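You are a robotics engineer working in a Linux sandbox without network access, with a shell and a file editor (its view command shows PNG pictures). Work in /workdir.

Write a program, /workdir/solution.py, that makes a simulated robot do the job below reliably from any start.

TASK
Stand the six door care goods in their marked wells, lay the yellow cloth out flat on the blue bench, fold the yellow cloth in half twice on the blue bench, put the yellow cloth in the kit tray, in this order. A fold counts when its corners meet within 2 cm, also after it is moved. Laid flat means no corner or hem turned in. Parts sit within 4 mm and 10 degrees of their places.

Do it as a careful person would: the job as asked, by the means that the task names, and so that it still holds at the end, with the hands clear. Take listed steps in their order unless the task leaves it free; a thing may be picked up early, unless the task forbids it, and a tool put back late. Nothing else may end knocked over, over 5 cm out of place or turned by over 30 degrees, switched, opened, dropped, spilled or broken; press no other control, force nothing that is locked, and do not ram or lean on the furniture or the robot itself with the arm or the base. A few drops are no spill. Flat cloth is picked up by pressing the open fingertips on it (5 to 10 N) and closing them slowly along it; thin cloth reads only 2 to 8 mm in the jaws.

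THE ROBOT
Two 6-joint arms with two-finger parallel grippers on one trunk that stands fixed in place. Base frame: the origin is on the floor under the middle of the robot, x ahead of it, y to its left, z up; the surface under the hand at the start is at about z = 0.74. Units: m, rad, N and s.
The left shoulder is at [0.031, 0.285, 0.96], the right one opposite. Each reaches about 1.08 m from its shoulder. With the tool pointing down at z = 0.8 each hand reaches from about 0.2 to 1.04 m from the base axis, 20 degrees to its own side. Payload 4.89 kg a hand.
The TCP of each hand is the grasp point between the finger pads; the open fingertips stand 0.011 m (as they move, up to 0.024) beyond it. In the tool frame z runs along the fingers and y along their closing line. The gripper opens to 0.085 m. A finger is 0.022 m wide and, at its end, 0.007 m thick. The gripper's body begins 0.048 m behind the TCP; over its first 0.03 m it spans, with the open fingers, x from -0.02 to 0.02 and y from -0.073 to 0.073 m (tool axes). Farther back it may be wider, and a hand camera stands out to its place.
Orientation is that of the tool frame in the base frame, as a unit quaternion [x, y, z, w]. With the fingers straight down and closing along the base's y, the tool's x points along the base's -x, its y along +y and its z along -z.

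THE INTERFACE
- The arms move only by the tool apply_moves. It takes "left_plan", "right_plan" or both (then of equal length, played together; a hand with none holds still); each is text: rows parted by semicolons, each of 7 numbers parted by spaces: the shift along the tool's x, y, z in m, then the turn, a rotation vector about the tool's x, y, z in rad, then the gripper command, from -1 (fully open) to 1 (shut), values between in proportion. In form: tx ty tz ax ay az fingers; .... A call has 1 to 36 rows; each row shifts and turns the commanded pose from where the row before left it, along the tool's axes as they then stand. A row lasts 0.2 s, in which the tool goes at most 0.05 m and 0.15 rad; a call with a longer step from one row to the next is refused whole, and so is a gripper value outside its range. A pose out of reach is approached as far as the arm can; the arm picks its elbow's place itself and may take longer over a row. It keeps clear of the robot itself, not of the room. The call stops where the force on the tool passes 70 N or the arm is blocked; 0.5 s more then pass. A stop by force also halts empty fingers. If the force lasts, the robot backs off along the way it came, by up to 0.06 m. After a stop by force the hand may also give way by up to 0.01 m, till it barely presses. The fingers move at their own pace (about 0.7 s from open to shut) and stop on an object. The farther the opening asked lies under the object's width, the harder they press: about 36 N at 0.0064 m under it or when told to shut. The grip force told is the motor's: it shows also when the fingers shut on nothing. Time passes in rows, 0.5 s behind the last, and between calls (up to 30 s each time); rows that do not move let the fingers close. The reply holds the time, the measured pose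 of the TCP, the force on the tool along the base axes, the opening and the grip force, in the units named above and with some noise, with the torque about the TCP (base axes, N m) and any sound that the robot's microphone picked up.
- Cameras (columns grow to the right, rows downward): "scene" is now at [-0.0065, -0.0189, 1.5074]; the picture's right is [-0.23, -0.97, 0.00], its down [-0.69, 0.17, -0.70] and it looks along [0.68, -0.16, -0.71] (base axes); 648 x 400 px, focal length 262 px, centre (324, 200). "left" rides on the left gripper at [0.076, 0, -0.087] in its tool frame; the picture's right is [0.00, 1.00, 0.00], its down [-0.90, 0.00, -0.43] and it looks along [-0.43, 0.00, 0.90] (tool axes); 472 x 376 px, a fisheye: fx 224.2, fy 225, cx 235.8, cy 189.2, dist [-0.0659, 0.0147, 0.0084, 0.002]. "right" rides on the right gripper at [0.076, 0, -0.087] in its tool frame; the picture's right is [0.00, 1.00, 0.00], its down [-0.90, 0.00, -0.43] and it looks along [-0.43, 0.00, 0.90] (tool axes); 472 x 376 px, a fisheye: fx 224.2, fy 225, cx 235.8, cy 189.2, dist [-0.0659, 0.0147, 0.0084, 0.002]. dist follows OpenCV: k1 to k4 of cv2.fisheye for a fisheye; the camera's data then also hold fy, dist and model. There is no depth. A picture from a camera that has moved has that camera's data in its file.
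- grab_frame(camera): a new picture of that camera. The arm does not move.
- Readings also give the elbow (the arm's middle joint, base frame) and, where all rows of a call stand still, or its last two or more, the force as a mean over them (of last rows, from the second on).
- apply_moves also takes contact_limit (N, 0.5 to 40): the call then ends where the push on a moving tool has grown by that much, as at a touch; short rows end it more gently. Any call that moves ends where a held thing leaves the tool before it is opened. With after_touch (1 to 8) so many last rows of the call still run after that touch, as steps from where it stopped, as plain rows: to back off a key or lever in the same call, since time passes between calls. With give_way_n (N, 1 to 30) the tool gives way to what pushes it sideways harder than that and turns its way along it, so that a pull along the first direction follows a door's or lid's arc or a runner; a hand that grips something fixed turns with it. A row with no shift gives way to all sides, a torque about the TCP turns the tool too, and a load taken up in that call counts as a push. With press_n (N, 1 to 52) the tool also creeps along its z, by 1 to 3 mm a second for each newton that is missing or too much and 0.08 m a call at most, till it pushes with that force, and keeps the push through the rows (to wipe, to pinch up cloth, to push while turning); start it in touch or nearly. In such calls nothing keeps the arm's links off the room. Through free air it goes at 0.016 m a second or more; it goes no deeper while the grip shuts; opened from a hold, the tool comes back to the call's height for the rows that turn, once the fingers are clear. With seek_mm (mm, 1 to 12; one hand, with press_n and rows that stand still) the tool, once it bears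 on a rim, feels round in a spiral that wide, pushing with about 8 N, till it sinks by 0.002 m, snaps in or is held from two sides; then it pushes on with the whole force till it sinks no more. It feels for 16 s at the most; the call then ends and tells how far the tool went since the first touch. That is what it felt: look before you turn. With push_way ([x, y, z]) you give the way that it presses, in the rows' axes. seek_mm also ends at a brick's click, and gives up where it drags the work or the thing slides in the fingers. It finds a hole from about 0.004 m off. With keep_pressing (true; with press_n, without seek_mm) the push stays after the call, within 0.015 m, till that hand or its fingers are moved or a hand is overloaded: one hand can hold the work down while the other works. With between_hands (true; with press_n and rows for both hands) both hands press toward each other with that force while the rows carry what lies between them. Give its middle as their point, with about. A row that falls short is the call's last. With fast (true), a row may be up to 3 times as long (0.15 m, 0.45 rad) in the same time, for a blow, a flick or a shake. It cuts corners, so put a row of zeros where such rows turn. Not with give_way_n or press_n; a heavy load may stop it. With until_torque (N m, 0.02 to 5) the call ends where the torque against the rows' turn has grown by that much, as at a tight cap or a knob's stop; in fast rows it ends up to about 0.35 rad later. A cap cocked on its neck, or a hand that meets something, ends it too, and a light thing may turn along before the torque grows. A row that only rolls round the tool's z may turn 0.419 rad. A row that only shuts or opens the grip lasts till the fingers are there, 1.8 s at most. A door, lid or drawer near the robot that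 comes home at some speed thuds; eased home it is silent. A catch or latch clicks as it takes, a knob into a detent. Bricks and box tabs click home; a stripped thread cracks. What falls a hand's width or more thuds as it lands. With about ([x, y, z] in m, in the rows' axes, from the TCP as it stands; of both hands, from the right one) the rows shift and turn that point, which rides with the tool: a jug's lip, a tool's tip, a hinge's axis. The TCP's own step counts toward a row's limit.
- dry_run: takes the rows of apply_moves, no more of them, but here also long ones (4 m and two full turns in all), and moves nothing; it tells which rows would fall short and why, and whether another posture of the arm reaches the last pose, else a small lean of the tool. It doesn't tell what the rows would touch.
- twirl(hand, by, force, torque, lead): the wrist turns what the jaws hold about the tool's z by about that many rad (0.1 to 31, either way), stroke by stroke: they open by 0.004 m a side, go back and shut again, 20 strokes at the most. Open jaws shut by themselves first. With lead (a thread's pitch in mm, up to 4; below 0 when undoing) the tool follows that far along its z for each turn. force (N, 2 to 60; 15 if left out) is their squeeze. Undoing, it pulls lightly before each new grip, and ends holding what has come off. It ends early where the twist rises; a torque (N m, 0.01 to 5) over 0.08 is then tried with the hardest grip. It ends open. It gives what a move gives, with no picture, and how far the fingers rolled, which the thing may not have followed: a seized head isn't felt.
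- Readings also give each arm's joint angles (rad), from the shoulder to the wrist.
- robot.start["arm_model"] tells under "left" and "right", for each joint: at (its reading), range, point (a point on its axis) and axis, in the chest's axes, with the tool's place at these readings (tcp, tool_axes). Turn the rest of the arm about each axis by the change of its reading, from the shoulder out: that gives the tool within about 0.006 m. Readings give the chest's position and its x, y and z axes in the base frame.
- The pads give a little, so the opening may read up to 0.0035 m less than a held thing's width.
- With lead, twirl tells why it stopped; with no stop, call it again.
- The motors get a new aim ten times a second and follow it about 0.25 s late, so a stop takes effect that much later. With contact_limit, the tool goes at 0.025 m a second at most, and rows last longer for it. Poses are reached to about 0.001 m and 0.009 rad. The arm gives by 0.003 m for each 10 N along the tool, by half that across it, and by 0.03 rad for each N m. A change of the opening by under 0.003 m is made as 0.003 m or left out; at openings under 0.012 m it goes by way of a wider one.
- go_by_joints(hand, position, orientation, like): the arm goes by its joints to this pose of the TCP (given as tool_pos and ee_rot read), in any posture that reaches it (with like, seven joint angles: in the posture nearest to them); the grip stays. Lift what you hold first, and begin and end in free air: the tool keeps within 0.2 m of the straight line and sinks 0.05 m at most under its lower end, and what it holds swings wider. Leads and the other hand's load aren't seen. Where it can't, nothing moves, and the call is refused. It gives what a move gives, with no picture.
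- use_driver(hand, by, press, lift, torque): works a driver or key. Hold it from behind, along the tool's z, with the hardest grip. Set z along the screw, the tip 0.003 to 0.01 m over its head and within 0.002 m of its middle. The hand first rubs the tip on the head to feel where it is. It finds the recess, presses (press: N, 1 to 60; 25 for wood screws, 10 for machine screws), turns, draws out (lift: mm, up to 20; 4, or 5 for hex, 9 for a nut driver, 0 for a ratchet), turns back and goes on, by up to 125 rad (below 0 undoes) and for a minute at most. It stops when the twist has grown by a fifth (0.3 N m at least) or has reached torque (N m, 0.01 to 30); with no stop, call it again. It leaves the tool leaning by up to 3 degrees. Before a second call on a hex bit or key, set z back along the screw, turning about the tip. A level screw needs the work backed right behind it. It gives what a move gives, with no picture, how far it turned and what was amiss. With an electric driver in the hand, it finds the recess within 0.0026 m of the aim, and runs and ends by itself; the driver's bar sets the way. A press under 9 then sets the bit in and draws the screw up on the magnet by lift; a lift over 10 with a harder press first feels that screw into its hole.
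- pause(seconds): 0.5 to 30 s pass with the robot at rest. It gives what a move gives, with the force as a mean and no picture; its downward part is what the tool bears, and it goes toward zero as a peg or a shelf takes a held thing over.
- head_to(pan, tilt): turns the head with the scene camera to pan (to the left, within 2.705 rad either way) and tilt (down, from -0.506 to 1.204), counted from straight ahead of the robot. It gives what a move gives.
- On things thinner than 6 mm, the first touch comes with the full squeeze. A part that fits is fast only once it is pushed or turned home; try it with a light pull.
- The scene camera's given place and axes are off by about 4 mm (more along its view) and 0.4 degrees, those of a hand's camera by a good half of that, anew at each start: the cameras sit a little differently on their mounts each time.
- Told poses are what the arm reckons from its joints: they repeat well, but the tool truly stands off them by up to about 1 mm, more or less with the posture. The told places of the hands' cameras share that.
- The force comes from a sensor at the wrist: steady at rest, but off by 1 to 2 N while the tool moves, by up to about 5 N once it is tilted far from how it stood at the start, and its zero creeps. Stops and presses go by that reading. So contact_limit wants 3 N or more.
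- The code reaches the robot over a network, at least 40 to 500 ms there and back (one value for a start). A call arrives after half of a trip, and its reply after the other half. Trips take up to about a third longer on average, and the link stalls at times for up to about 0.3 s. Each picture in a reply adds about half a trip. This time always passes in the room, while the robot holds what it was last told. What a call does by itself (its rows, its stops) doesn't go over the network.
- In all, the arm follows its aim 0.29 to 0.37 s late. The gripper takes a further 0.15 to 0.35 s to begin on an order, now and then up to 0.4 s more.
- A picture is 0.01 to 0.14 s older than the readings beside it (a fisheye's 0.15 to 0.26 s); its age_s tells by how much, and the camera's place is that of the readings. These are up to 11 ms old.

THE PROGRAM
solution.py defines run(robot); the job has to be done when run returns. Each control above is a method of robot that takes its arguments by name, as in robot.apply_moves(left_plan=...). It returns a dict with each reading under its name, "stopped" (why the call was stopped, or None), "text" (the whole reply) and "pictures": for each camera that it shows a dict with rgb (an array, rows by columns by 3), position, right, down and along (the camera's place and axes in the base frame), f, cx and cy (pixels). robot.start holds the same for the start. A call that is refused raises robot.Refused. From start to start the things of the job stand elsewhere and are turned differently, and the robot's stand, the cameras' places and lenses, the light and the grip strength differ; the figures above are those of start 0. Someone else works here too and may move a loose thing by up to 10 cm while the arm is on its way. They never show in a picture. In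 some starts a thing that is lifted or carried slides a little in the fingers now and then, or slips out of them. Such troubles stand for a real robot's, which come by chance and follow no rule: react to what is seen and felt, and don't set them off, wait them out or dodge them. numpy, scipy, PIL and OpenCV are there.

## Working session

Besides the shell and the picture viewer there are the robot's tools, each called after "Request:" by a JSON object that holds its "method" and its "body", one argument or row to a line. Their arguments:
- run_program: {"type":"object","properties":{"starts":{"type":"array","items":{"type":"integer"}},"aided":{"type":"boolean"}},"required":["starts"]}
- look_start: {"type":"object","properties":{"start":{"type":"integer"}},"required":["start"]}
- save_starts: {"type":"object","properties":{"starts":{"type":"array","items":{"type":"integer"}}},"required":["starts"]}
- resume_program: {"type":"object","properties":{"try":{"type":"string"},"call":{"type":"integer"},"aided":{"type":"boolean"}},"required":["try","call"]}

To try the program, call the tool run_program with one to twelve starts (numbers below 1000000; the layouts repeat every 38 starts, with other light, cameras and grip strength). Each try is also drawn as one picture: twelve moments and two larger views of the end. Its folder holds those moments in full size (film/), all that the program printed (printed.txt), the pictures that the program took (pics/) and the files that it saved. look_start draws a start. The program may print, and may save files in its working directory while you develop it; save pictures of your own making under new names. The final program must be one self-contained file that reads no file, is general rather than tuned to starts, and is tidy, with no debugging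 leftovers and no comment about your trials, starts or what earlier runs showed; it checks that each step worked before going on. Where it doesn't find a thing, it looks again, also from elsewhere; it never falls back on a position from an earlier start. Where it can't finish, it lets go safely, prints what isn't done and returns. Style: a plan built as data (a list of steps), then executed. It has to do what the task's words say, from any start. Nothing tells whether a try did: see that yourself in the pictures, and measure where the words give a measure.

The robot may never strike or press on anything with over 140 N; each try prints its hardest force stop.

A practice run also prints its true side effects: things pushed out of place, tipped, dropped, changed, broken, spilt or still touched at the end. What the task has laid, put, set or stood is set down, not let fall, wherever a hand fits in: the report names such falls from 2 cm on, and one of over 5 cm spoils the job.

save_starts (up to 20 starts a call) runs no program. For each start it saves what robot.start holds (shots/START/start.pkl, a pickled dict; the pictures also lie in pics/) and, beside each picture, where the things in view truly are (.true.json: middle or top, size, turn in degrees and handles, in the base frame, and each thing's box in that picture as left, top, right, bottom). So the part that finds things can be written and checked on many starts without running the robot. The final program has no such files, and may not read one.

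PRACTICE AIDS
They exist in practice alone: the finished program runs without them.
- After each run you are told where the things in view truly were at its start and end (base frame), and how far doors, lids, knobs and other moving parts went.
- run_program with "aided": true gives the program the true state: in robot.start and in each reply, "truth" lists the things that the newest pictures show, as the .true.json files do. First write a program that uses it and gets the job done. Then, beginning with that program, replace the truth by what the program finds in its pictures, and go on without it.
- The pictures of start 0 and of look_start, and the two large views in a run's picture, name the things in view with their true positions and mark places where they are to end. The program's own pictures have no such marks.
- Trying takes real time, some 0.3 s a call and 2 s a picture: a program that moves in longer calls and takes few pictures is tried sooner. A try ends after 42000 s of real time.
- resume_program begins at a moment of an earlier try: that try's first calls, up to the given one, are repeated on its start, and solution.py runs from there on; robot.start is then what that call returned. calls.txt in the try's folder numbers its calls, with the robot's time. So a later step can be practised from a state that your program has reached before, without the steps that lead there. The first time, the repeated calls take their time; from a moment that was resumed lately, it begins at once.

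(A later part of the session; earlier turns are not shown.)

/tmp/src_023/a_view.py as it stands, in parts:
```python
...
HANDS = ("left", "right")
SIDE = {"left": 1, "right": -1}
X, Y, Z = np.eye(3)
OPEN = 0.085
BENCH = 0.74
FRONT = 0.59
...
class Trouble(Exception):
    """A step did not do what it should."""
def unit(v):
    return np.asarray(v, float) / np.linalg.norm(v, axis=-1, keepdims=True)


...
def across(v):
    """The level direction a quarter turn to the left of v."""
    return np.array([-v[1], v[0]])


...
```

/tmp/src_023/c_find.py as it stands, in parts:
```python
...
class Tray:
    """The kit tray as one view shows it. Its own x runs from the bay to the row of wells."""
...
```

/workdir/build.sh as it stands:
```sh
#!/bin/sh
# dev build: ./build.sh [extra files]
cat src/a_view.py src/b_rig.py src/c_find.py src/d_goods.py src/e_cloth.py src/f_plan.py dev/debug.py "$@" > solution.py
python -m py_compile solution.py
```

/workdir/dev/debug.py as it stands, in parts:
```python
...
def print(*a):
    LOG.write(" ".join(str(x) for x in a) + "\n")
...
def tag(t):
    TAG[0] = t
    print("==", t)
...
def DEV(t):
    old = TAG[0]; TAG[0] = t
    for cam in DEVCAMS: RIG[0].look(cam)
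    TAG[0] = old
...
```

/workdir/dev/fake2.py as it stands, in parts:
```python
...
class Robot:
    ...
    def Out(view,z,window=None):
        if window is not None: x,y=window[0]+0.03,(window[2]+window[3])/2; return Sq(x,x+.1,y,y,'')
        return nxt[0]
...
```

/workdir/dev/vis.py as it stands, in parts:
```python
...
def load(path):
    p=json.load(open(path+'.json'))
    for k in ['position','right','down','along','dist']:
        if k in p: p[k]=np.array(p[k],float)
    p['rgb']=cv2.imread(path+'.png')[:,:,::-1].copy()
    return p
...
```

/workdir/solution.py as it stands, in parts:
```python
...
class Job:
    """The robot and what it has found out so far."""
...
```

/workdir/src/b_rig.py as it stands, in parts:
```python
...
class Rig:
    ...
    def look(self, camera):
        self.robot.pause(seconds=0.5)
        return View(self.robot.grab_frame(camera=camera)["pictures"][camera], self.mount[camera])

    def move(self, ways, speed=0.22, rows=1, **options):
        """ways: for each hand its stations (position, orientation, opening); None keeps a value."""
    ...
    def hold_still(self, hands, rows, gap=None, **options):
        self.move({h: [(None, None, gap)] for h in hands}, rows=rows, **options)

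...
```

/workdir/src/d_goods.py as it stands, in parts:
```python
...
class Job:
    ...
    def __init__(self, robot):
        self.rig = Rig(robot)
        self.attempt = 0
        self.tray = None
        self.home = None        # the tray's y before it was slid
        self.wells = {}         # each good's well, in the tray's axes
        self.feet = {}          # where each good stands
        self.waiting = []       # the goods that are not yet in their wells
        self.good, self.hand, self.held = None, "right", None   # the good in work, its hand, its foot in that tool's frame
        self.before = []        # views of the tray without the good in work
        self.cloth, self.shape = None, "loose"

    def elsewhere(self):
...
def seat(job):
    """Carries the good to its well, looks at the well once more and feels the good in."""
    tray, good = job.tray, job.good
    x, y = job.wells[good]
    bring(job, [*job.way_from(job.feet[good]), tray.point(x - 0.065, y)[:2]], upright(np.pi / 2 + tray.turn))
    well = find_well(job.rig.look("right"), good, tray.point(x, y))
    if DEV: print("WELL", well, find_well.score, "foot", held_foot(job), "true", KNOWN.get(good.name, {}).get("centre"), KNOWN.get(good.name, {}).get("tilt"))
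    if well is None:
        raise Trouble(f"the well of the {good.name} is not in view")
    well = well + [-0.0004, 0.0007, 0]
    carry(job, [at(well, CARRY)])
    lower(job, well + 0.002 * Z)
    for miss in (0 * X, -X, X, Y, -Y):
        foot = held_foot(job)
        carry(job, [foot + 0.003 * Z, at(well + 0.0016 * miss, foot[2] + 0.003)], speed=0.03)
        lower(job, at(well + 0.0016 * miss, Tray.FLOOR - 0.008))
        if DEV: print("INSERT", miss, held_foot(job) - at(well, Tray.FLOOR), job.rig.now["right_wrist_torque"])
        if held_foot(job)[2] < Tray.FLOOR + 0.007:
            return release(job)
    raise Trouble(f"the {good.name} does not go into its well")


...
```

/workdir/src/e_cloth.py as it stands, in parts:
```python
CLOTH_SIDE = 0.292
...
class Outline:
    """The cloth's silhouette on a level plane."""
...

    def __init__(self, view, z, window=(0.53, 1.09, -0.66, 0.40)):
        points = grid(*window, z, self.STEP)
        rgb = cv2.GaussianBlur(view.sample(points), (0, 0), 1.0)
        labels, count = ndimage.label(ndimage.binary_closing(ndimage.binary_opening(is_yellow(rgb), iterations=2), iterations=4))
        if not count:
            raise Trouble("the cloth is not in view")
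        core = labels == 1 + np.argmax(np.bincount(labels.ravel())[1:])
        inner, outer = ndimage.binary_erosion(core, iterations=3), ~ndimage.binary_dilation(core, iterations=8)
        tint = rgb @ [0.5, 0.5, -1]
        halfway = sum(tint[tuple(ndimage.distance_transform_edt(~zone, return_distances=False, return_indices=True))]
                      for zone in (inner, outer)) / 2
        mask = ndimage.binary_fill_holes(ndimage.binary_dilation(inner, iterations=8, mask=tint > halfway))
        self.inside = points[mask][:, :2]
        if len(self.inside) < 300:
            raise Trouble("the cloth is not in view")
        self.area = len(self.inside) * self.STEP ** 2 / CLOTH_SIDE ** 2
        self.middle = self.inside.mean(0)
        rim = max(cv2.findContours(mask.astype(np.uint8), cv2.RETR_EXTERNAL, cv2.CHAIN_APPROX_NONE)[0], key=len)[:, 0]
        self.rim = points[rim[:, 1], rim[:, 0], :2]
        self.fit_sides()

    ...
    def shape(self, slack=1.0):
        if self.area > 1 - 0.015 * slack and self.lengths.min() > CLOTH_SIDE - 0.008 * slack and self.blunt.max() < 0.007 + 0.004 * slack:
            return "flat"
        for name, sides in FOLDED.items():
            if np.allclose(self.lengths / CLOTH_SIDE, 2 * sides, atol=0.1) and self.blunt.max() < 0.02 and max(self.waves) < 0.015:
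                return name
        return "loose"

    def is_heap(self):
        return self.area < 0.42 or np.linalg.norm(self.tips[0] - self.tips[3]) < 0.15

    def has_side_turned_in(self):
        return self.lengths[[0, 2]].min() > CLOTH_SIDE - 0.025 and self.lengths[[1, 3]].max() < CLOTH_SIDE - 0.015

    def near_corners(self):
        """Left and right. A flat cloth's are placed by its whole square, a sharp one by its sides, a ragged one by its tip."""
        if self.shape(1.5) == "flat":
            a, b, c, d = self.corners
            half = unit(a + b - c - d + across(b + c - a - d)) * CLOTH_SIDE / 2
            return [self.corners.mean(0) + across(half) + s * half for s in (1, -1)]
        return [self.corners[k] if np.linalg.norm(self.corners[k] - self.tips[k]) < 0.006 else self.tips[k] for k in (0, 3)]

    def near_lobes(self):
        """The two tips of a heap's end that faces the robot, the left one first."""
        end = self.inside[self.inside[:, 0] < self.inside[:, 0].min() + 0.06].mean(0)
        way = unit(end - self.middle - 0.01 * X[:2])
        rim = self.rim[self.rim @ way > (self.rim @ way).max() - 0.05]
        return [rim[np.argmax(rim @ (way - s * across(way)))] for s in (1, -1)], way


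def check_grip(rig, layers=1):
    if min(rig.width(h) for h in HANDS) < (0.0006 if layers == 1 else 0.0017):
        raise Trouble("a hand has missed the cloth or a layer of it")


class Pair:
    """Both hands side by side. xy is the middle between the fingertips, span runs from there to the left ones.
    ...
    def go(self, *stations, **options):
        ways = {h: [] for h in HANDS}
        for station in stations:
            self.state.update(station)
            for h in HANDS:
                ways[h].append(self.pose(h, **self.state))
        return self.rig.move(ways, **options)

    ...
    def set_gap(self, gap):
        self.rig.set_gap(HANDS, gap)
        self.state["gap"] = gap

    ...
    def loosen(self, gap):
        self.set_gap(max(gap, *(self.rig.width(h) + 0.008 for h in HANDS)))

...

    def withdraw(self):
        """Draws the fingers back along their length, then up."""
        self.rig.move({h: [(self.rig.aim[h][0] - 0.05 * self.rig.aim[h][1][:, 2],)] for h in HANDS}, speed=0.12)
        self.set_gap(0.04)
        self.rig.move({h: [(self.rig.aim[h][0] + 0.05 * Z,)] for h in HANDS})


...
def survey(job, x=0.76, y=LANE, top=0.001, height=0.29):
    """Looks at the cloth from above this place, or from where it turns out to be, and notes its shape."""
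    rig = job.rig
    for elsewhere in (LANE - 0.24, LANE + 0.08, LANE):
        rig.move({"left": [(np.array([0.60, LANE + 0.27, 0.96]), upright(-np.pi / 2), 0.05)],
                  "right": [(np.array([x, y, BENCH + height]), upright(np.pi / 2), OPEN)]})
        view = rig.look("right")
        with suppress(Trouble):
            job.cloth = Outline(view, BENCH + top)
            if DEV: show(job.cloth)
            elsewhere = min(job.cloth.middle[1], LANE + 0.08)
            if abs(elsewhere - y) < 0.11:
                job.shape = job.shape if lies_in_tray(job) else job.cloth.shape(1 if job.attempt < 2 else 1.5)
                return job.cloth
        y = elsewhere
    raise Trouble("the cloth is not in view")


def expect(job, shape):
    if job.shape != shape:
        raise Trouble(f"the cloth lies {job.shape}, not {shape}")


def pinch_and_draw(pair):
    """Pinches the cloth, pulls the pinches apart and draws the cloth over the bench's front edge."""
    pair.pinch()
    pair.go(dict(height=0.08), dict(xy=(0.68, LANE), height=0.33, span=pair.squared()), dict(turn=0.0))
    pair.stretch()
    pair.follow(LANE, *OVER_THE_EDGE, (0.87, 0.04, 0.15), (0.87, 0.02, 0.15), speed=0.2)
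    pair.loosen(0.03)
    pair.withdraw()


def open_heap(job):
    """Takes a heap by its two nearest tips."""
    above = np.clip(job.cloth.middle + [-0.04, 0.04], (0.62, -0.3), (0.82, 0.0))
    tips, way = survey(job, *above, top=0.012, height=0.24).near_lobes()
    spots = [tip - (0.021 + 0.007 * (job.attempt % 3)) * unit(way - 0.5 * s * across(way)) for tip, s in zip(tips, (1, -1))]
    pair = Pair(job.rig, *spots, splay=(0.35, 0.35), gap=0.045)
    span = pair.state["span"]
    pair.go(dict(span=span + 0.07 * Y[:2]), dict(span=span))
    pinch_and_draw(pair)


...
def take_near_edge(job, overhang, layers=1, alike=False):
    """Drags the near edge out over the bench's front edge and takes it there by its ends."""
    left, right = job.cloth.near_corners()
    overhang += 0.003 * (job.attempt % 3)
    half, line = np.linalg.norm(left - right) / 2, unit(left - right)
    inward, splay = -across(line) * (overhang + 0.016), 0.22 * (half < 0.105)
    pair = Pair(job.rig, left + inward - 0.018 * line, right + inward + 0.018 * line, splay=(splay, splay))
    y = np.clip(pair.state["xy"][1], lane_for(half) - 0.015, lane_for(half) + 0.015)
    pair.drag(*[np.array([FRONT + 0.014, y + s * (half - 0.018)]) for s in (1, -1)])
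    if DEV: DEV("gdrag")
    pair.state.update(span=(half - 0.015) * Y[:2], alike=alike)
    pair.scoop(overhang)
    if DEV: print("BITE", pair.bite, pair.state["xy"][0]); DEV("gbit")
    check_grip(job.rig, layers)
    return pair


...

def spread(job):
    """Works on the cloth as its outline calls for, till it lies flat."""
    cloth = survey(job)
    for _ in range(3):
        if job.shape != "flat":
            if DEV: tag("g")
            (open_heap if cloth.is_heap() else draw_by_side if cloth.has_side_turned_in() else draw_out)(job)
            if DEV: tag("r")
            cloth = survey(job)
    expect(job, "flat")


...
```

View /workdir/pics/m.png

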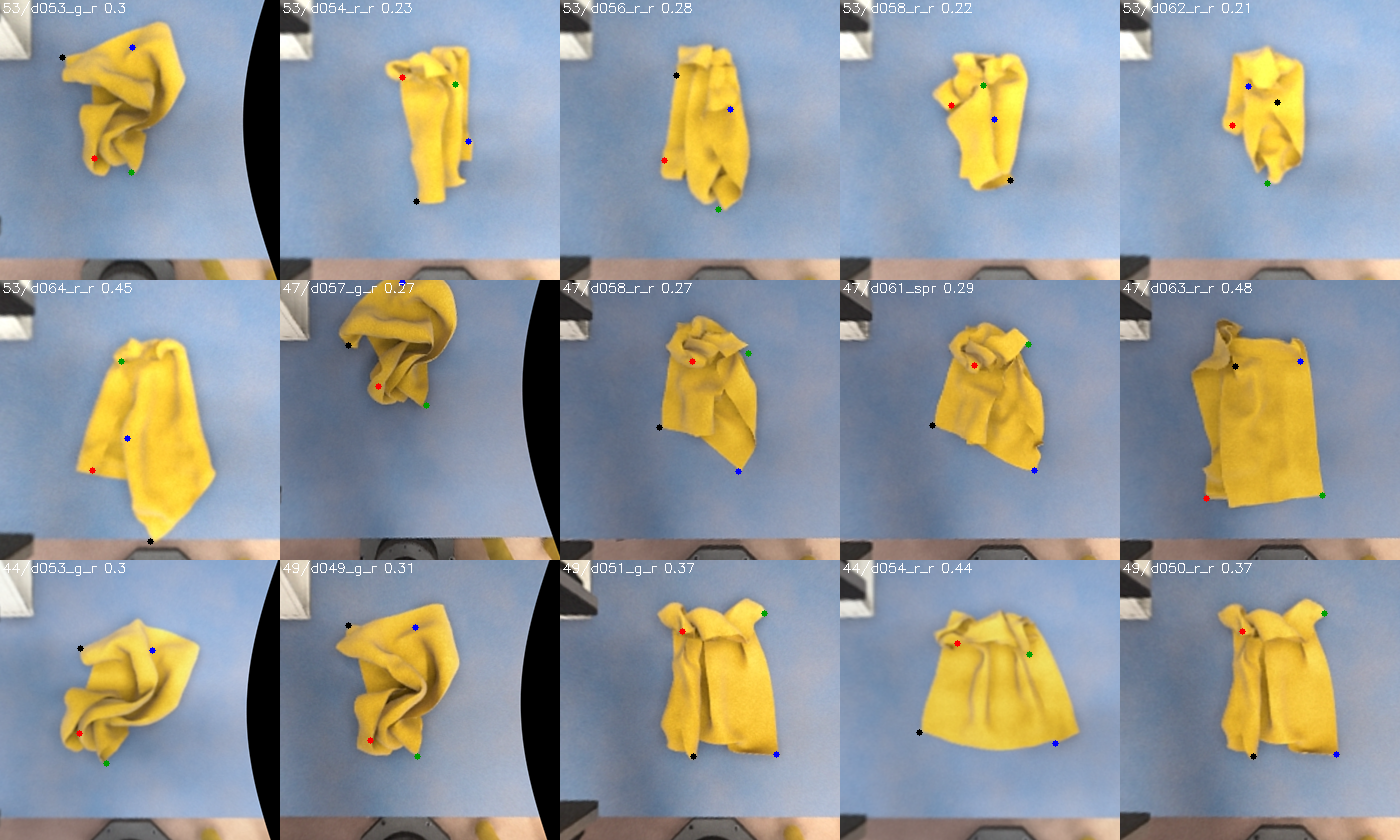

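```bash
cd /workdir; cp -r src dev/src_027; python - <<'E'
import re
p='src/e_cloth.py'; s=open(p).read()
def rep(a,b):
    global s
    assert s.count(a)==1,(a,s.count(a)); s=s.replace(a,b)
rep('''        if self.area > 1 - 0.015 * slack and self.lengths.min() > CLOTH_SIDE - 0.008 * slack and self.blunt.max() < 0.007 + 0.004 * slack:
''','''        sharp = np.all(self.blunt < np.array([0.007, 0.0025, 0.0025, 0.007]) + 0.004 * slack)
        if sharp and self.area > 1 - 0.015 * slack and self.lengths.min() > CLOTH_SIDE - 0.008 * slack:
''')
rep('''    def near_lobes(self):
        """The two tips of a heap's end that faces the robot, the left one first."""
        end = self.inside[self.inside[:, 0] < self.inside[:, 0].min() + 0.06].mean(0)
        way = unit(end - self.middle - 0.01 * X[:2])
        rim = self.rim[self.rim @ way > (self.rim @ way).max() - 0.05]
        return [rim[np.argmax(rim @ (way - s * across(way)))] for s in (1, -1)], way
''','''    def pinch_spots(self, pleated, deeper):
        """Left and right: inside the tips of a heap's near end, or on the outermost pleats of one that has been drawn."""
        back, outward, inward, inset = (0.12, 3, 1, 0.028) if pleated else (0.05, 1, 0.5, 0.021)
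        end = self.inside[self.inside[:, 0] < self.inside[:, 0].min() + 0.06].mean(0)
        way = unit(end - self.middle - 0.01 * X[:2])
        rim = self.rim[self.rim @ way > (self.rim @ way).max() - back]
        return [rim[np.argmax(rim @ (way + outward * side))] - (inset + deeper) * unit(way + inward * side)
                for side in (-across(way), across(way))]
''')
rep('''    def withdraw(self):
        """Draws the fingers back along their length, then up."""
        self.rig.move({h: [(self.rig.aim[h][0] - 0.05 * self.rig.aim[h][1][:, 2],)] for h in HANDS}, speed=0.12)
        self.set_gap(0.04)
''','''    def withdraw(self, gap=0.04):
        """Draws the fingers back along their length, opens them to this gap and lifts them."""
        self.rig.move({h: [(self.rig.aim[h][0] - 0.05 * self.rig.aim[h][1][:, 2],)] for h in HANDS}, speed=0.12)
        self.set_gap(gap)
''')
rep('''    pair.loosen(0.03)
    pair.withdraw()


def open_heap(job):
    """Takes a heap by its two nearest tips."""
    above = np.clip(job.cloth.middle + [-0.04, 0.04], (0.62, -0.3), (0.82, 0.0))
    tips, way = survey(job, *above, top=0.012, height=0.24).near_lobes()
    spots = [tip - (0.021 + 0.007 * (job.attempt % 3)) * unit(way - 0.5 * s * across(way)) for tip, s in zip(tips, (1, -1))]
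    pair = Pair(job.rig, *spots, splay=(0.35, 0.35), gap=0.045)
    span = pair.state["span"]
    pair.go(dict(span=span + 0.07 * Y[:2]), dict(span=span))
    pinch_and_draw(pair)
''','''    pair.loosen(0.03)
    pair.withdraw(OPEN)


def open_heap(job):
    """Takes a heap at two places near its end, with room left between the fingers."""
    above = np.clip(job.cloth.middle + [-0.04, 0.04], (0.62, -0.3), (0.82, 0.0))
    spots = survey(job, *above, top=0.012, height=0.24).pinch_spots(job.pleated, 0.007 * (job.attempt % 3))
    pair = Pair(job.rig, *on_bench(spots, 0.03), splay=(0.35, 0.35), gap=0.045)
    span = np.maximum(pair.state["span"], (-np.inf, 0.02))
    pair.go(dict(span=span + 0.07 * Y[:2]), dict(span=span))
    pinch_and_draw(pair)
    job.pleated = True
''')
rep('''def check_grip(rig, layers=1):''','''def on_bench(spots, margin):
    return np.maximum(spots, (FRONT + margin, -np.inf))


def check_grip(rig, layers=1):''')
rep('''    pair = Pair(job.rig, left + inward - 0.018 * line, right + inward + 0.018 * line, splay=(splay, splay))
''','''    pair = Pair(job.rig, *on_bench([left + inward - 0.018 * line, right + inward + 0.018 * line], 0.01), splay=(splay, splay))
''')
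rep('''            job.cloth = Outline(view, BENCH + top)
''','''            job.cloth = Outline(view, BENCH + top, least=0.08)
''')
rep('''window=(0.53, 1.09, -0.66, 0.40)):''','''window=(0.53, 1.09, -0.66, 0.40), least=0.004):''')
rep('''        if len(self.inside) < 300:
            raise Trouble("the cloth is not in view")
        self.area = len(self.inside) * self.STEP ** 2 / CLOTH_SIDE ** 2
''','''        self.area = len(self.inside) * self.STEP ** 2 / CLOTH_SIDE ** 2
        if self.area < least:
            raise Trouble("the cloth is not in view")
''')
rep('''def spread(job):
    """Works on the cloth as its outline calls for, till it lies flat."""
    cloth = survey(job)
    for _ in range(3):
        if job.shape != "flat":
            if DEV: tag("g")
            (open_heap if cloth.is_heap() else draw_by_side if cloth.has_side_turned_in() else draw_out)(job)
            if DEV: tag("r")
            cloth = survey(job)
    expect(job, "flat")
''','''def close_corners(job):
    """The near corners as the hands' cameras show them from above, and how blunt each is."""
    left, right = job.cloth.near_corners()
    Pair(job.rig, left - 0.035 * Y[:2], right + 0.035 * Y[:2], height=0.11, gap=0.05).go({})
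    seen = [Outline(job.rig.look(h), BENCH + 0.001, (x - 0.03, x + 0.075, *sorted((y + 0.03 * SIDE[h], y - 0.075 * SIDE[h]))))
            for h, (x, y) in zip(HANDS, (left, right))]
    if DEV: print("CLOSE", [(o.corners[k].round(4).tolist(), round(o.blunt[k], 4)) for o, k in zip(seen, (0, 3))])
    return [o.corners[k] for o, k in zip(seen, (0, 3))], max(o.blunt[k] for o, k in zip(seen, (0, 3)))


def smooth_corners(job, corners):
    """Strokes the near corners outward with the shut fingertips, lifting a little on the way, and presses them down."""
    def inside(distance, height):
        left, right = on_bench([corner + distance * unit(job.cloth.middle - corner) for corner in corners], 0.004)
        return dict(xy=(left + right) / 2, span=(left - right) / 2, height=height)

    pair = Pair(job.rig, *corners)
    pair.go(inside(0.05, 0.08), inside(0.05, 0.03))
    pair.go(inside(0.05, 0.004), inside(0.034, 0.004), speed=0.05)
    pair.go(inside(0.022, 0.008), inside(0.012, 0.005), inside(0.004, 0.003), speed=0.02)
    job.rig.hold_still(HANDS, 3, press_n=3)
    pair.go(inside(0.004, 0.08))


def lies_flat(job):
    """Looks at the cloth. Where it lies open, its near corners get a closer look and are smoothed if they curl."""
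    if survey(job).area > 0.95:
        if DEV: tag("close")
        corners, blunt = close_corners(job)
        if blunt > 0.0065 or (DEV and ALWAYS):
            smooth_corners(job, corners)
            if DEV: tag("smoothed")
            survey(job)
            if close_corners(job)[1] > 0.0075 + 0.001 * job.attempt:
                job.shape = "loose"
    return job.shape == "flat"


def spread(job):
    """Works on the cloth as its outline calls for, till it lies flat."""
    for _ in range(3):
        if lies_flat(job):
            return
        if DEV: tag("g")
        (open_heap if job.cloth.is_heap() else draw_by_side if job.cloth.has_side_turned_in() else draw_out)(job)
        if DEV: tag("r")
    if not lies_flat(job):
        raise Trouble("the cloth does not lie flat yet")
''')
open(p,'w').write(s)
p='src/d_goods.py'; s=open(p).read()
rep('''        self.cloth, self.shape = None, "loose"
''','''        self.cloth, self.shape, self.pleated = None, "loose", False
''')
rep("well + [-0.0004, 0.0007, 0]","well + [-0.0005, 0.0003, 0]")
rep("for miss in (0 * X, -X, X, Y, -Y):","for miss in (0 * X, -X, X, Y, -Y, X + Y, -X - Y, Y - X, X - Y):")
open(p,'w').write(s)
E
echo 'ALWAYS = False' >> dev/debug.py; cat dev/fake2.py; grep -n "" runs/027_start48/log.txt | grep -E "^[0-9]+:(==|OUTLINE|CLOTH)" | sed -n '/spread/,/gf1/p' | cut -c1-200
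```

```text
"""Kinematic stand-in for the whole program: checks rows, reach, joints and code paths."""
import sys,pickle,numpy as np,glob,os,builtins
from scipy.spatial.transform import Rotation as Rot
sys.path.insert(0,'/workdir/dev'); import kin
os.makedirs('/tmp/fk',exist_ok=True); os.chdir('/tmp/fk')
ns={}; exec(open('/workdir/solution.py').read(),ns); G=type('G',(),{'__getattr__':lambda s,k:ns[k]})()
np.set_printoptions(precision=3,suppress=True,linewidth=200)
class Robot:
    class Refused(Exception): pass
    thick=0.002; label=''
    def __init__(s):
        s.start=pickle.load(open('/workdir/shots/5/start.pkl','rb')); s.now={k:v for k,v in s.start.items() if k!='pictures'}
        s.arm={h:kin.Arm(s.start,h) for h in ('left','right')}
        for h,a in s.arm.items(): a.ik(a.tcp,a.R0)
    def pause(s,**k): return s.now
    def grab_frame(s,camera): return dict(pictures={camera:s.start['pictures'][camera]})
    def apply_moves(s,**k):
        s.now=dict(s.now,stopped=None); hs=[h for h in ('left','right') if h+'_plan' in k]; warn={}
        for rows in zip(*[k[h+'_plan'].split(';') for h in hs]):
            if 'contact_limit' in k and len(hs)==2 and abs(s.now['left_tool_pos'][1]-s.now['right_tool_pos'][1])>0.25: s.now['stopped']='touch'; break
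            for h,r in zip(hs,rows):
                p=np.array(s.now[h+'_tool_pos']); R=Rot.from_quat(s.now[h+'_ee_rot'])
                r=np.array(r.split(),float); assert np.linalg.norm(r[:3])<=0.05 and np.linalg.norm(r[3:6])<=0.15,(r,s.label)
                p=p+R.apply(r[:3]); R=R*Rot.from_rotvec(r[3:6]); m=ns['posture'](h,p,R.as_matrix())[1]; e,room,j=s.arm[h].ik(p,R.as_matrix())
                if m<0.012: warn['REACH'+h]=min(warn.get('REACH'+h,(9,)),(round(m,3),p.round(3).tolist()))
                if room<0.03: warn['JOINT'+h]=min(warn.get('JOINT'+h,(9,)),(round(room,3),j,p.round(3).tolist()))
                s.now[h+'_tool_pos']=p; s.now[h+'_ee_rot']=R.as_quat(); s.now[h+'_grip_width']=max(s.thick,(1-r[6])/2*0.085); s.now[h+'_grasp_force']=20
            d=kin.gap(*s.arm.values())
            if d<0.045: warn['ARMS']=min(warn.get('ARMS',(9,)),(round(d,3),np.round(s.now['left_tool_pos'],3).tolist(),np.round(s.now['right_tool_pos'],3).tolist()))
        if k.get('contact_limit')==4: s.now['stopped']='touch'
        for w,v in warn.items(): print(s.label,w,*v)
        rows=k[hs[0]+'_plan'].split(';'); assert len(rows)<=36
        s.now['t']+=0.2*len(rows)+0.7
        return s.now
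def make(y=-0.33):
    r=Robot(); job=G.Job(r); job.rig.look=lambda c:None; ns['DEV']=None
    job.tray=G.Tray.__new__(G.Tray); job.tray.middle=np.array([.798,y]); job.tray.turn=0; job.lane=y+.24
    return r,job
if 'goods' in sys.argv:
  for ty in (-.33,-.23):
    for xy in ((.70,0),(.82,-.06),(.82,.08),(.62,0),(.62,.2),(.62,.45),(.8,.42),(.65,.6),(.8,.8),(.62,.85),(.75,-.2)):
      for yaw in (0,1.57,-1.57,3.1,-3.1):
        r,job=make(ty); good=job.good=G.STICKS[0]; r.thick=2*good.radius; r.label=f"{ty} {xy} {yaw}"
        for h in G.HANDS: G.park(job,h)
        foot=np.array([xy[0],ty+xy[1],.752]); job.feet={good:foot}
        G.stand_up(job,foot,G.at(G.heading(yaw)))
  print('held',job.feet,r.arm['right'].rng)
if 'cloth' in sys.argv:
  class Sq:
    def __init__(s,x0,x1,y0,y1,sh):
        s.corners=s.tips=s.inside=np.array([[x0,y1],[x1,y1],[x1,y0],[x0,y0]]); s.middle=s.corners.mean(0); s.sh=sh
    def shape(s,*a): return s.sh
    def near_corners(s): return list(s.corners[[0,3]])
  for ty in (-.33,-.23):
    r,job=make(ty); L=G.LANE; nxt=[None]
    def Out(view,z,window=None):
        if window is not None: x,y=window[0]+0.03,(window[2]+window[3])/2; return Sq(x,x+.1,y,y,'')
        return nxt[0]
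    ns['Outline']=Out
    flat,wide,long,quarter=Sq(.605,.897,L-.146,L+.146,'flat'),Sq(.6,.746,L-.146,L+.146,'wide'),Sq(.596,.888,L-.045,L+.105,'long'),Sq(.602,.75,L-.05,L+.1,'quarter')
    for f,a,b in ((G.draw_out,flat,flat),(G.first_fold,flat,wide),(G.turn_lengthwise,wide,long),(G.second_fold,long,quarter),(G.stow,quarter,Sq(.69,.84,ty-.073,ty+.073,'quarter'))):
        r.label=f"{ty} {f.__name__}"; nxt[0]=a; G.survey(job); nxt[0]=b; t=r.now['t']; f(job); print(r.label,round(r.now['t']-t))
    for c in (flat,wide,long,quarter):
        r.label=f"{ty} back {c.sh}"; nxt[0]=c; G.survey(job); G.take_near_edge(job,.018,alike=c is wide); c.corners-=[.025,0]; G.regain_cloth(job)
  for x0,x1,ya,yb in ((.605,.9,-.24,-.2),(.605,.9,-.2,-.24),(.61,.9,-.2,-.2),(.6,.89,-.25,-.25),(.62,.91,-.17,-.17)):
        r.label=f"side {x0} {ya} {yb}"; c=Sq(x0,x1,ya,0.04,'loose'); c.corners[2,1]=yb; nxt[0]=c; G.survey(job); G.draw_by_side(job)
if 'seat' in sys.argv:
    r,job=make(); job.wells=dict(zip(G.GOODS,G.Tray.WELLS)); job.waiting=list(G.GOODS)
    job.feet={g:np.array([.65+.04*k,.05+.09*k,.74]) for k,g in enumerate(G.GOODS)}
    ns['pinpoint']=lambda v,g,f:(setattr(r,'thick',2*g.radius),f)[1]; ns['find_well']=lambda v,g,p:G.at(p,G.Tray.BLOCK)
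    for k in range(6):
        r.label=f'seat{k}'; t=r.now['t']; G.stand_next_good(job); print(job.good.name,job.feet[job.good],round(r.now['t']-t))
    n=[0]
    def fp(views,masks,good,tray,places):
        n[0]+=1; print('search',len(places),places.mean(0))
        if n[0]<5: raise G.Trouble('no')
        return np.array([.7,-.3,.755]),np.array([1.,0,0])
    ns['find_pose']=fp; ns['changed']=lambda a,b:0; ns['is_yellow']=lambda a:np.array(True); job.rig.look=lambda c:type('V',(),{'rgb':0})
    job.held=np.zeros(3); r.thick=0; r.now['right_grip_width']=0; r.label='regain'; r.thick=2*job.good.radius; G.regain_good(job); print(job.feet[job.good])
506:== spread
508:CLOTH spread [[0.723, 0.003, 0.741], [0.705, -0.078, 0.751], [0.885, -0.07, 0.741], [0.923, 0.024, 0.741]] 0.788 0.31
509:OUTLINE area 0.321 len [0.0119 0.302  0.4528 0.2158] blunt [0.0042 0.002  0.1781 0.0699] waves [0.0164 0.0508 0.0242 0.0384] corners [[0.844, 0.018], [0.856, 0.017], [1.059, -0.206], [0.637, -0.04
510:== g
512:CLOTH g [[0.723, 0.003, 0.741], [0.705, -0.078, 0.751], [0.885, -0.07, 0.741], [0.923, 0.024, 0.741]] 0.788 0.31
513:OUTLINE area 0.305 len [0.019  0.3136 0.4548 0.2005] blunt [0.0041 0.0003 0.1947 0.0626] waves [0.0143 0.0464 0.0232 0.0372] corners [[0.838, 0.014], [0.857, 0.013], [1.064, -0.223], [0.646, -0.04
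527:== r
529:CLOTH r [[0.871, 0.018, 0.746], [0.849, -0.181, 0.751], [0.71, -0.227, 0.743], [0.678, 0.006, 0.741]] 0.774 0.63
530:OUTLINE area 0.645 len [0.2216 0.2418 0.2172 0.2686] blunt [0.0076 0.013  0.021  0.0075] waves [0.002  0.0109 0.0039 0.0042] corners [[0.673, 0.008], [0.893, 0.038], [0.925, -0.202], [0.715, -0.25
531:== g
537:CLOTH gdrag [[0.763, 0.022, 0.746], [0.72, -0.174, 0.751], [0.573, -0.204, 0.739], [0.57, 0.029, 0.736]] 0.773 0.63
544:CLOTH gbit [[0.763, 0.022, 0.746], [0.72, -0.174, 0.751], [0.577, -0.202, 0.756], [0.574, 0.029, 0.757]] 0.773 0.63
551:== r
553:CLOTH r [[0.605, 0.026, 0.741], [0.64, -0.211, 0.745], [0.908, -0.197, 0.741], [0.899, 0.041, 0.741]] 0.76 0.89
554:OUTLINE area 0.905 len [0.2958 0.2656 0.2914 0.2599] blunt [0.0068 0.0039 0.0008 0.016 ] waves [0.0018 0.0015 0.0025 0.0056] corners [[0.603, 0.03], [0.898, 0.044], [0.906, -0.221], [0.615, -0.229
555:== g
571:== r
573:CLOTH r [[0.671, 0.049, 0.749], [0.879, 0.036, 0.753], [0.854, -0.225, 0.742], [0.673, -0.241, 0.741]] 0.762 0.8
574:OUTLINE area 0.832 len [0.2445 0.2944 0.2362 0.2946] blunt [0.0045 0.0113 0.0004 0.0039] waves [0.0009 0.0048 0.0012 0.0013] corners [[0.667, 0.055], [0.911, 0.061], [0.907, -0.233], [0.671, -0.24
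576:== spread
578:CLOTH spread [[0.671, 0.049, 0.749], [0.879, 0.036, 0.753], [0.854, -0.225, 0.742], [0.673, -0.241, 0.741]] 0.762 0.8
579:OUTLINE area 0.839 len [0.2486 0.2947 0.2359 0.2949] blunt [0.0053 0.0132 0.0004 0.0038] waves [0.0012 0.0054 0.0012 0.0011] corners [[0.667, 0.055], [0.915, 0.061], [0.907, -0.233], [0.671, -0.24
581:CLOTH spread [[0.671, 0.049, 0.749], [0.879, 0.036, 0.753], [0.854, -0.225, 0.742], [0.673, -0.241, 0.741]] 0.762 0.8
582:OUTLINE area 0.831 len [0.2445 0.2942 0.236  0.2945] blunt [0.0053 0.0114 0.0007 0.0042] waves [0.001  0.0035 0.0006 0.0011] corners [[0.666, 0.055], [0.911, 0.061], [0.908, -0.233], [0.672, -0.24
583:== g
589:CLOTH gdrag [[0.575, 0.052, 0.738], [0.786, 0.032, 0.753], [0.754, -0.227, 0.742], [0.575, -0.24, 0.733]] 0.762 0.8
596:CLOTH gbit [[0.579, 0.051, 0.754], [0.786, 0.032, 0.753], [0.754, -0.227, 0.742], [0.576, -0.239, 0.756]] 0.762 0.8
602:== r
604:CLOTH r [[0.893, 0.056, 0.741], [0.612, 0.032, 0.748], [0.602, -0.238, 0.741], [0.896, -0.239, 0.745]] 0.749 1.0
605:OUTLINE area 1.013 len [0.2927 0.2955 0.2947 0.2904] blunt [0.0115 0.0036 0.0022 0.006 ] waves [0.0023 0.0018 0.0023 0.0035] corners [[0.6, 0.05], [0.893, 0.058], [0.898, -0.237], [0.603, -0.241]]
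606:== g
612:CLOTH gdrag [[0.866, 0.051, 0.741], [0.584, 0.031, 0.74], [0.572, -0.237, 0.731], [0.864, -0.244, 0.745]] 0.746 0.98
619:CLOTH gbit [[0.866, 0.051, 0.741], [0.591, 0.032, 0.749], [0.573, -0.234, 0.756], [0.864, -0.244, 0.745]] 0.756 0.98
625:== r
627:CLOTH r [[0.596, 0.052, 0.745], [0.878, 0.041, 0.742], [0.897, -0.235, 0.741], [0.601, -0.244, 0.741]] 0.75 1.0
628:OUTLINE area 1.017 len [0.2921 0.2913 0.2946 0.2951] blunt [0.0015 0.0086 0.0015 0.0024] waves [0.002  0.0016 0.0014 0.0011] corners [[0.595, 0.053], [0.887, 0.059], [0.896, -0.232], [0.601, -0.24
629:== fold
630:== gf1
```

```bash
cd /workdir; export OMP_NUM_THREADS=1; python - <<'E'
p='dev/fake2.py'; s=open(p).read()
s=s.replace("def Out(view,z,window=None):","def Out(view,z,window=None,least=0):")
s=s.replace("s.middle=s.corners.mean(0); s.sh=sh","s.middle=s.corners.mean(0); s.sh=sh; s.blunt=np.zeros(4); s.area=1")
s=s.replace("    for c in (flat,wide,long,quarter):","""    r.label='corners'; nxt[0]=flat; G.survey(job); G.close_corners(job); G.smooth_corners(job,flat.corners[[0,3]]); G.survey(job)
    for a,b in (((.68,-.05),(.68,-.09)),((.66,-.05),(.78,-.1)),((.78,-.05),(.66,-.1)),((.78,-.05),(.66,-.14)),((.62,-.0),(.74,-.05))):
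        r.label=f'heap {a} {b}'; flat.pinch_spots=lambda *k:[np.array(a),np.array(b)]; G.open_heap(job); G.survey(job)
    for c in (flat,wide,long,quarter):""")
open(p,'w').write(s)
E
./build.sh; python dev/fake2.py cloth 2>&1 | grep -v "^-0.23" | cut -c1-150; grep -E "^(WELLS|GOODS)" runs/027_start48/log.txt | cut -c1-140; sed -n 600,603p runs/027_start48/log.txt | cut -c1-140
```

```text
-0.33 draw_out 30
-0.33 first_fold 42
-0.33 turn_lengthwise ARMS 0.035 [0.58, -0.119, 0.785] [0.902, -0.119, 0.785]
-0.33 turn_lengthwise ARMS 0.04 [0.58, -0.121, 0.792] [0.902, -0.121, 0.792]
-0.33 turn_lengthwise 46
-0.33 second_fold 42
-0.33 stow REACHleft 0.009 [0.848, -0.265, 0.936]
-0.33 stow REACHleft 0.011 [0.848, -0.265, 0.906]
-0.33 stow 38
heap (0.68, -0.05) (0.68, -0.09) ARMS 0.03 [0.68, -0.043, 0.89] [0.68, -0.097, 0.89]
heap (0.68, -0.05) (0.68, -0.09) ARMS 0.03 [0.68, -0.043, 0.77] [0.68, -0.097, 0.77]
heap (0.68, -0.05) (0.68, -0.09) ARMS 0.03 [0.68, -0.043, 0.77] [0.68, -0.097, 0.77]
heap (0.68, -0.05) (0.68, -0.09) ARMS 0.03 [0.68, -0.043, 0.77] [0.68, -0.097, 0.77]
heap (0.68, -0.05) (0.68, -0.09) ARMS 0.028 [0.68, -0.064, 1.093] [0.68, -0.116, 1.093]
heap (0.68, -0.05) (0.68, -0.09) ARMS 0.03 [0.68, -0.043, 0.89] [0.68, -0.097, 0.89]
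heap (0.68, -0.05) (0.68, -0.09) ARMS 0.03 [0.68, -0.043, 0.77] [0.68, -0.097, 0.77]
heap (0.68, -0.05) (0.68, -0.09) ARMS 0.03 [0.68, -0.043, 0.77] [0.68, -0.097, 0.77]
heap (0.68, -0.05) (0.68, -0.09) ARMS 0.03 [0.68, -0.043, 0.77] [0.68, -0.097, 0.77]
heap (0.68, -0.05) (0.68, -0.09) ARMS 0.028 [0.68, -0.064, 1.093] [0.68, -0.116, 1.093]
side 0.605 -0.24 -0.2 ARMS 0.041 [0.645, -0.133, 0.912] [0.832, -0.188, 0.912]
WELLS 24 [ 1.2841  3.2097 -2.618   1.4892 -1.8617 -0.0571] ['white wax stick', 'beige wax stick', 'red wax stick', 'brown wax stick']
GOODS [ 1.1972  3.4911 -1.7029 -1.3009 -1.2597  0.5979] {'green': array([ 0.001, -0.001]), 'door ': array([-0.003,  0.002]), 'beige': array(
  t=896.8 l [0.9026 0.0415 0.781 ] e0.9 w=0.0156 g=0.0 F=[-0.5, 1.4, -0.4] r [ 0.9018 -0.2218  0.7811] e0.6 w=0.0164 g=0.1 F=[0.6, -1.0, 1.0
  t=898.7 l [0.8543 0.0427 0.8812] e0.7 w=0.0403 g=0.0 F=[0.4, 0.3, -0.4] r [ 0.8549 -0.2225  0.8808] e0.3 w=0.0403 g=0.1 F=[0.7, -0.7, 0.7]
== r
  t=901.2 l [0.5999 0.1797 0.9602] e0.4 w=0.0504 g=0.1 F=[0.4, 0.6, 0.5] r [ 0.7601 -0.0902  1.0299] e0.2 w=0.0853 g=0.0 F=[0.6, -0.9, 0.0] 
```

```bash
cd /workdir; sed -i 's/(-np.inf, 0.02))/(-np.inf, 0.023))/' src/e_cloth.py; grep -E " 898.7 s" runs/027_start48/calls.txt; cat > dev/exp22.py <<'E'


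def run(robot):
    job = Job(robot); rig = job.rig
    rig.mount["right"] = np.array([1.2841, 3.2097, -2.618, 1.4892, -1.8617, -0.0571]) / 1000
    rig.mount["left"] = np.array([1.1972, 3.4911, -1.7029, -1.3009, -1.2597, 0.5979]) / 1000
    job.tray = Tray.__new__(Tray); job.tray.middle = np.array([0.795, -0.43]); job.tray.turn = 0
    try:
        print("FLAT", lies_flat(job))
        if job.shape != "flat":
            print("FLAT", lies_flat(job))
    except Exception:
        print(traceback.format_exc())
E
./build.sh dev/exp22.py
```

```text
440 898.7 s apply_moves
```

Request:
{"method": "resume_program", "body": {
  "try": "027_start48",
  "call": 440,
  "aided": true
}}

```text
start 48: the program ran to its end; ended at 962 s after 42 calls; force stops 0; side effects: none; picture: runs/029_start48/film.png
truly, at the start (base frame, m): white wax stick middle [0.806, 0.315, 0.767], turned 145.0 degrees; beige wax stick middle [0.769, 0.24, 0.767], turned -91.0 degrees; red wax stick middle [0.794, 0.16, 0.767], turned -28.0 degrees; brown wax stick middle [0.762, 0.352, 0.767], turned 165.0 degrees; door oil bottle middle [0.703, 0.177, 0.78], turned -31.0 degrees; green wax tin middle [0.731, 0.41, 0.757], turned 13.0 degrees; yellow cloth middle [0.808, -0.048, 0.755], its own corners [[0.723, 0.003, 0.741], [0.705, -0.078, 0.751], [0.885, -0.07, 0.741], [0.923, 0.024, 0.741]], 31% lying open; blue bench top [0.84, -0.08, 0.74], turned -90.0 degrees; kit tray top [0.762, -0.33, 0.746], turned -90.0 degrees; kit tray middle [0.795, -0.33, 0.755], turned -90.0 degrees; care kit leaflet middle [0.987, 0.3, 0.873], turned -90.0 degrees
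truly, at the end (base frame, m): white wax stick middle [0.9, -0.335, 0.773], turned 149.0 degrees; red wax stick middle [0.9, -0.396, 0.773], turned -24.0 degrees; brown wax stick middle [0.9, -0.427, 0.773], turned 170.0 degrees; door oil bottle middle [0.9, -0.465, 0.786], turned -29.0 degrees; yellow cloth middle [0.734, -0.082, 0.741], its own corners [[0.877, 0.069, 0.741], [0.594, 0.044, 0.744], [0.594, -0.232, 0.741], [0.886, -0.225, 0.745]], 100% lying open; blue bench top [0.84, -0.08, 0.74], turned -90.0 degrees; kit tray top [0.762, -0.429, 0.746], turned -90.0 degrees; kit tray middle [0.795, -0.429, 0.755], turned -90.0 degrees
```

```bash
cd /workdir; export OMP_NUM_THREADS=1; grep -E "^(==|CLOTH|CLOSE|OUTLINE|FLAT|Trace)" runs/029_start48/log.txt | cut -c1-190; ls runs/029_start48/*.pkl | xargs -n1 basename | tr '\n' ' '
```

```text
CLOTH look [[0.893, 0.056, 0.741], [0.612, 0.032, 0.748], [0.602, -0.238, 0.741], [0.896, -0.239, 0.745]] 0.749 1.0
OUTLINE area 1.012 len [0.2927 0.2954 0.2946 0.2904] blunt [0.0114 0.0042 0.0019 0.0058] waves [0.001  0.0015 0.0015 0.0033] corners [[0.6, 0.05], [0.893, 0.058], [0.897, -0.237], [0.603, -0
== close
CLOTH close [[0.893, 0.056, 0.741], [0.612, 0.032, 0.748], [0.602, -0.238, 0.741], [0.896, -0.239, 0.745]] 0.749 1.0
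CLOTH close [[0.893, 0.056, 0.741], [0.612, 0.032, 0.748], [0.602, -0.238, 0.741], [0.896, -0.239, 0.745]] 0.749 1.0
CLOSE [([0.6045, 0.0428], np.float64(0.0077)), ([0.603, -0.2358], np.float64(0.0006))]
== smoothed
CLOTH smoothed [[0.883, 0.064, 0.741], [0.6, 0.041, 0.745], [0.598, -0.234, 0.741], [0.89, -0.23, 0.745]] 0.746 1.0
OUTLINE area 1.018 len [0.296  0.2935 0.2902 0.2961] blunt [0.013  0.0031 0.0018 0.0048] waves [0.0016 0.0022 0.001  0.0022] corners [[0.587, 0.059], [0.883, 0.066], [0.891, -0.228], [0.601,
CLOTH smoothed [[0.883, 0.064, 0.741], [0.6, 0.041, 0.745], [0.598, -0.234, 0.741], [0.89, -0.23, 0.745]] 0.746 1.0
CLOTH smoothed [[0.883, 0.064, 0.741], [0.6, 0.041, 0.745], [0.598, -0.234, 0.741], [0.89, -0.23, 0.745]] 0.746 1.0
CLOSE [([0.5909, 0.0553], np.float64(0.0112)), ([0.599, -0.2323], np.float64(0.0004))]
FLAT False
CLOTH smoothed [[0.883, 0.064, 0.741], [0.6, 0.041, 0.745], [0.598, -0.234, 0.741], [0.89, -0.23, 0.745]] 0.746 1.0
OUTLINE area 1.018 len [0.2961 0.2935 0.2899 0.296 ] blunt [0.0133 0.003  0.0017 0.0048] waves [0.0017 0.002  0.001  0.0021] corners [[0.587, 0.059], [0.883, 0.066], [0.891, -0.227], [0.601,
== close
CLOTH close [[0.883, 0.064, 0.741], [0.6, 0.041, 0.745], [0.598, -0.234, 0.741], [0.89, -0.23, 0.745]] 0.746 1.0
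CLOTH close [[0.883, 0.064, 0.741], [0.6, 0.041, 0.745], [0.598, -0.234, 0.741], [0.89, -0.23, 0.745]] 0.746 1.0
CLOSE [([0.591, 0.0556], np.float64(0.0111)), ([0.5994, -0.2327], np.float64(0.0007))]
== smoothed
CLOTH smoothed [[0.877, 0.069, 0.741], [0.594, 0.044, 0.744], [0.594, -0.232, 0.741], [0.886, -0.225, 0.745]] 0.746 1.0
OUTLINE area 1.02 len [0.2962 0.2935 0.2927 0.2954] blunt [0.0123 0.0042 0.0008 0.0064] waves [0.0021 0.0021 0.0011 0.0037] corners [[0.582, 0.061], [0.878, 0.071], [0.887, -0.222], [0.594, 
CLOTH smoothed [[0.877, 0.069, 0.741], [0.594, 0.044, 0.744], [0.594, -0.232, 0.741], [0.886, -0.225, 0.745]] 0.746 1.0
CLOTH smoothed [[0.877, 0.069, 0.741], [0.594, 0.044, 0.744], [0.594, -0.232, 0.741], [0.886, -0.225, 0.745]] 0.746 1.0
CLOSE [([0.5849, 0.0578], np.float64(0.0101)), ([0.5964, -0.23], np.float64(0.0003))]
FLAT False
d001_look_right.pkl d002_close_left.pkl d003_close_right.pkl d004_smoothed_right.pkl d005_smoothed_left.pkl d006_smoothed_right.pkl d007_smoothed_right.pkl d008_close_left.pkl d009_close_right.pkl d010_smoothed_right.pkl d011_smoothed_left.pkl d012_smoothed_right.pkl 
```

```bash
cd /workdir; export OMP_NUM_THREADS=1; python - <<'E'
import pickle,cv2,numpy as np,glob
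ims=[]
for f in ['d002_close_left','d005_smoothed_left','d011_smoothed_left','d003_close_right']:
    p=pickle.load(open(f'runs/029_start48/{f}.pkl','rb')); im=p['rgb'][60:240,146:326,:3][...,::-1]
    ims.append(cv2.resize(im,None,fx=2,fy=2,interpolation=cv2.INTER_CUBIC))
cv2.imwrite('pics/m.png',np.hstack(ims))
E
grep -E "^  t=" runs/029_start48/log.txt | sed -n 3,8p | cut -c1-220; ls -la --time-style=full-iso runs/029_start48/ | head -8
```

```text
  t=911.4 l [0.641  0.0088 0.7943] e0.4 w=0.0000 g=31.2 F=[0.5, -0.1, 1.1] r [ 0.6397 -0.2011  0.7937] e1.0 w=0.0000 g=34.9 F=[0.5, -0.9, 0.0]   (2s)
  t=913.5 l [0.6295 0.0196 0.7684] e0.5 w=0.0000 g=31.2 F=[1.3, 0.4, 0.2] r [ 0.6265 -0.2112  0.7681] e1.2 w=0.0000 g=34.6 F=[0.4, -0.8, -0.3]   (5s)
  t=916.6 l [0.6073 0.0399 0.7665] e0.5 w=0.0000 g=31.5 F=[0.4, 0.7, -0.4] r [ 0.6063 -0.2336  0.7669] e0.8 w=0.0000 g=34.6 F=[0.4, -0.6, 0.1]   (12s)
  t=918.2 l [0.6074 0.0396 0.7652] e1.3 w=0.0000 g=30.9 F=[-0.6, 1.1, 6.1] r [ 0.6064 -0.2335  0.7647] e2.2 w=0.0000 g=35.1 F=[0.7, -0.9, 1.9] {'press_n': 3}  (7s)
  t=919.8 l [0.607  0.0399 0.8419] e2.1 w=0.0000 g=30.9 F=[0.8, -0.8, 0.2] r [ 0.6057 -0.2322  0.8434] e1.0 w=0.0000 g=35.0 F=[0.3, -0.8, -0.1]   (5s)
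  t=922.3 l [0.5997 0.1801 0.9593] e0.8 w=0.0504 g=0.1 F=[0.6, -0.3, 0.5] r [ 0.7597 -0.0904  1.0291] e1.0 w=0.0853 g=0.0 F=[0.5, -0.9, 0.2]   (3s)
total 7812
drwxr-xr-x   4 agent agent    4096 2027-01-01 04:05:25.868057958 +0000 .
drwxr-xr-x 158 agent agent    4096 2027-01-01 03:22:15.608174284 +0000 ..
-rw-r--r--   1 agent agent   10834 1970-01-01 00:00:00.000000000 +0000 calls.txt
-rw-r--r--   1 agent agent  538401 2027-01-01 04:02:45.639837911 +0000 d001_look_right.pkl
-rw-r--r--   1 agent agent  538145 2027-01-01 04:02:51.224064903 +0000 d002_close_left.pkl
-rw-r--r--   1 agent agent  538145 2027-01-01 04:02:53.741940073 +0000 d003_close_right.pkl
-rw-r--r--   1 agent agent  538420 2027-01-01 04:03:30.087507885 +0000 d004_smoothed_right.pkl
```

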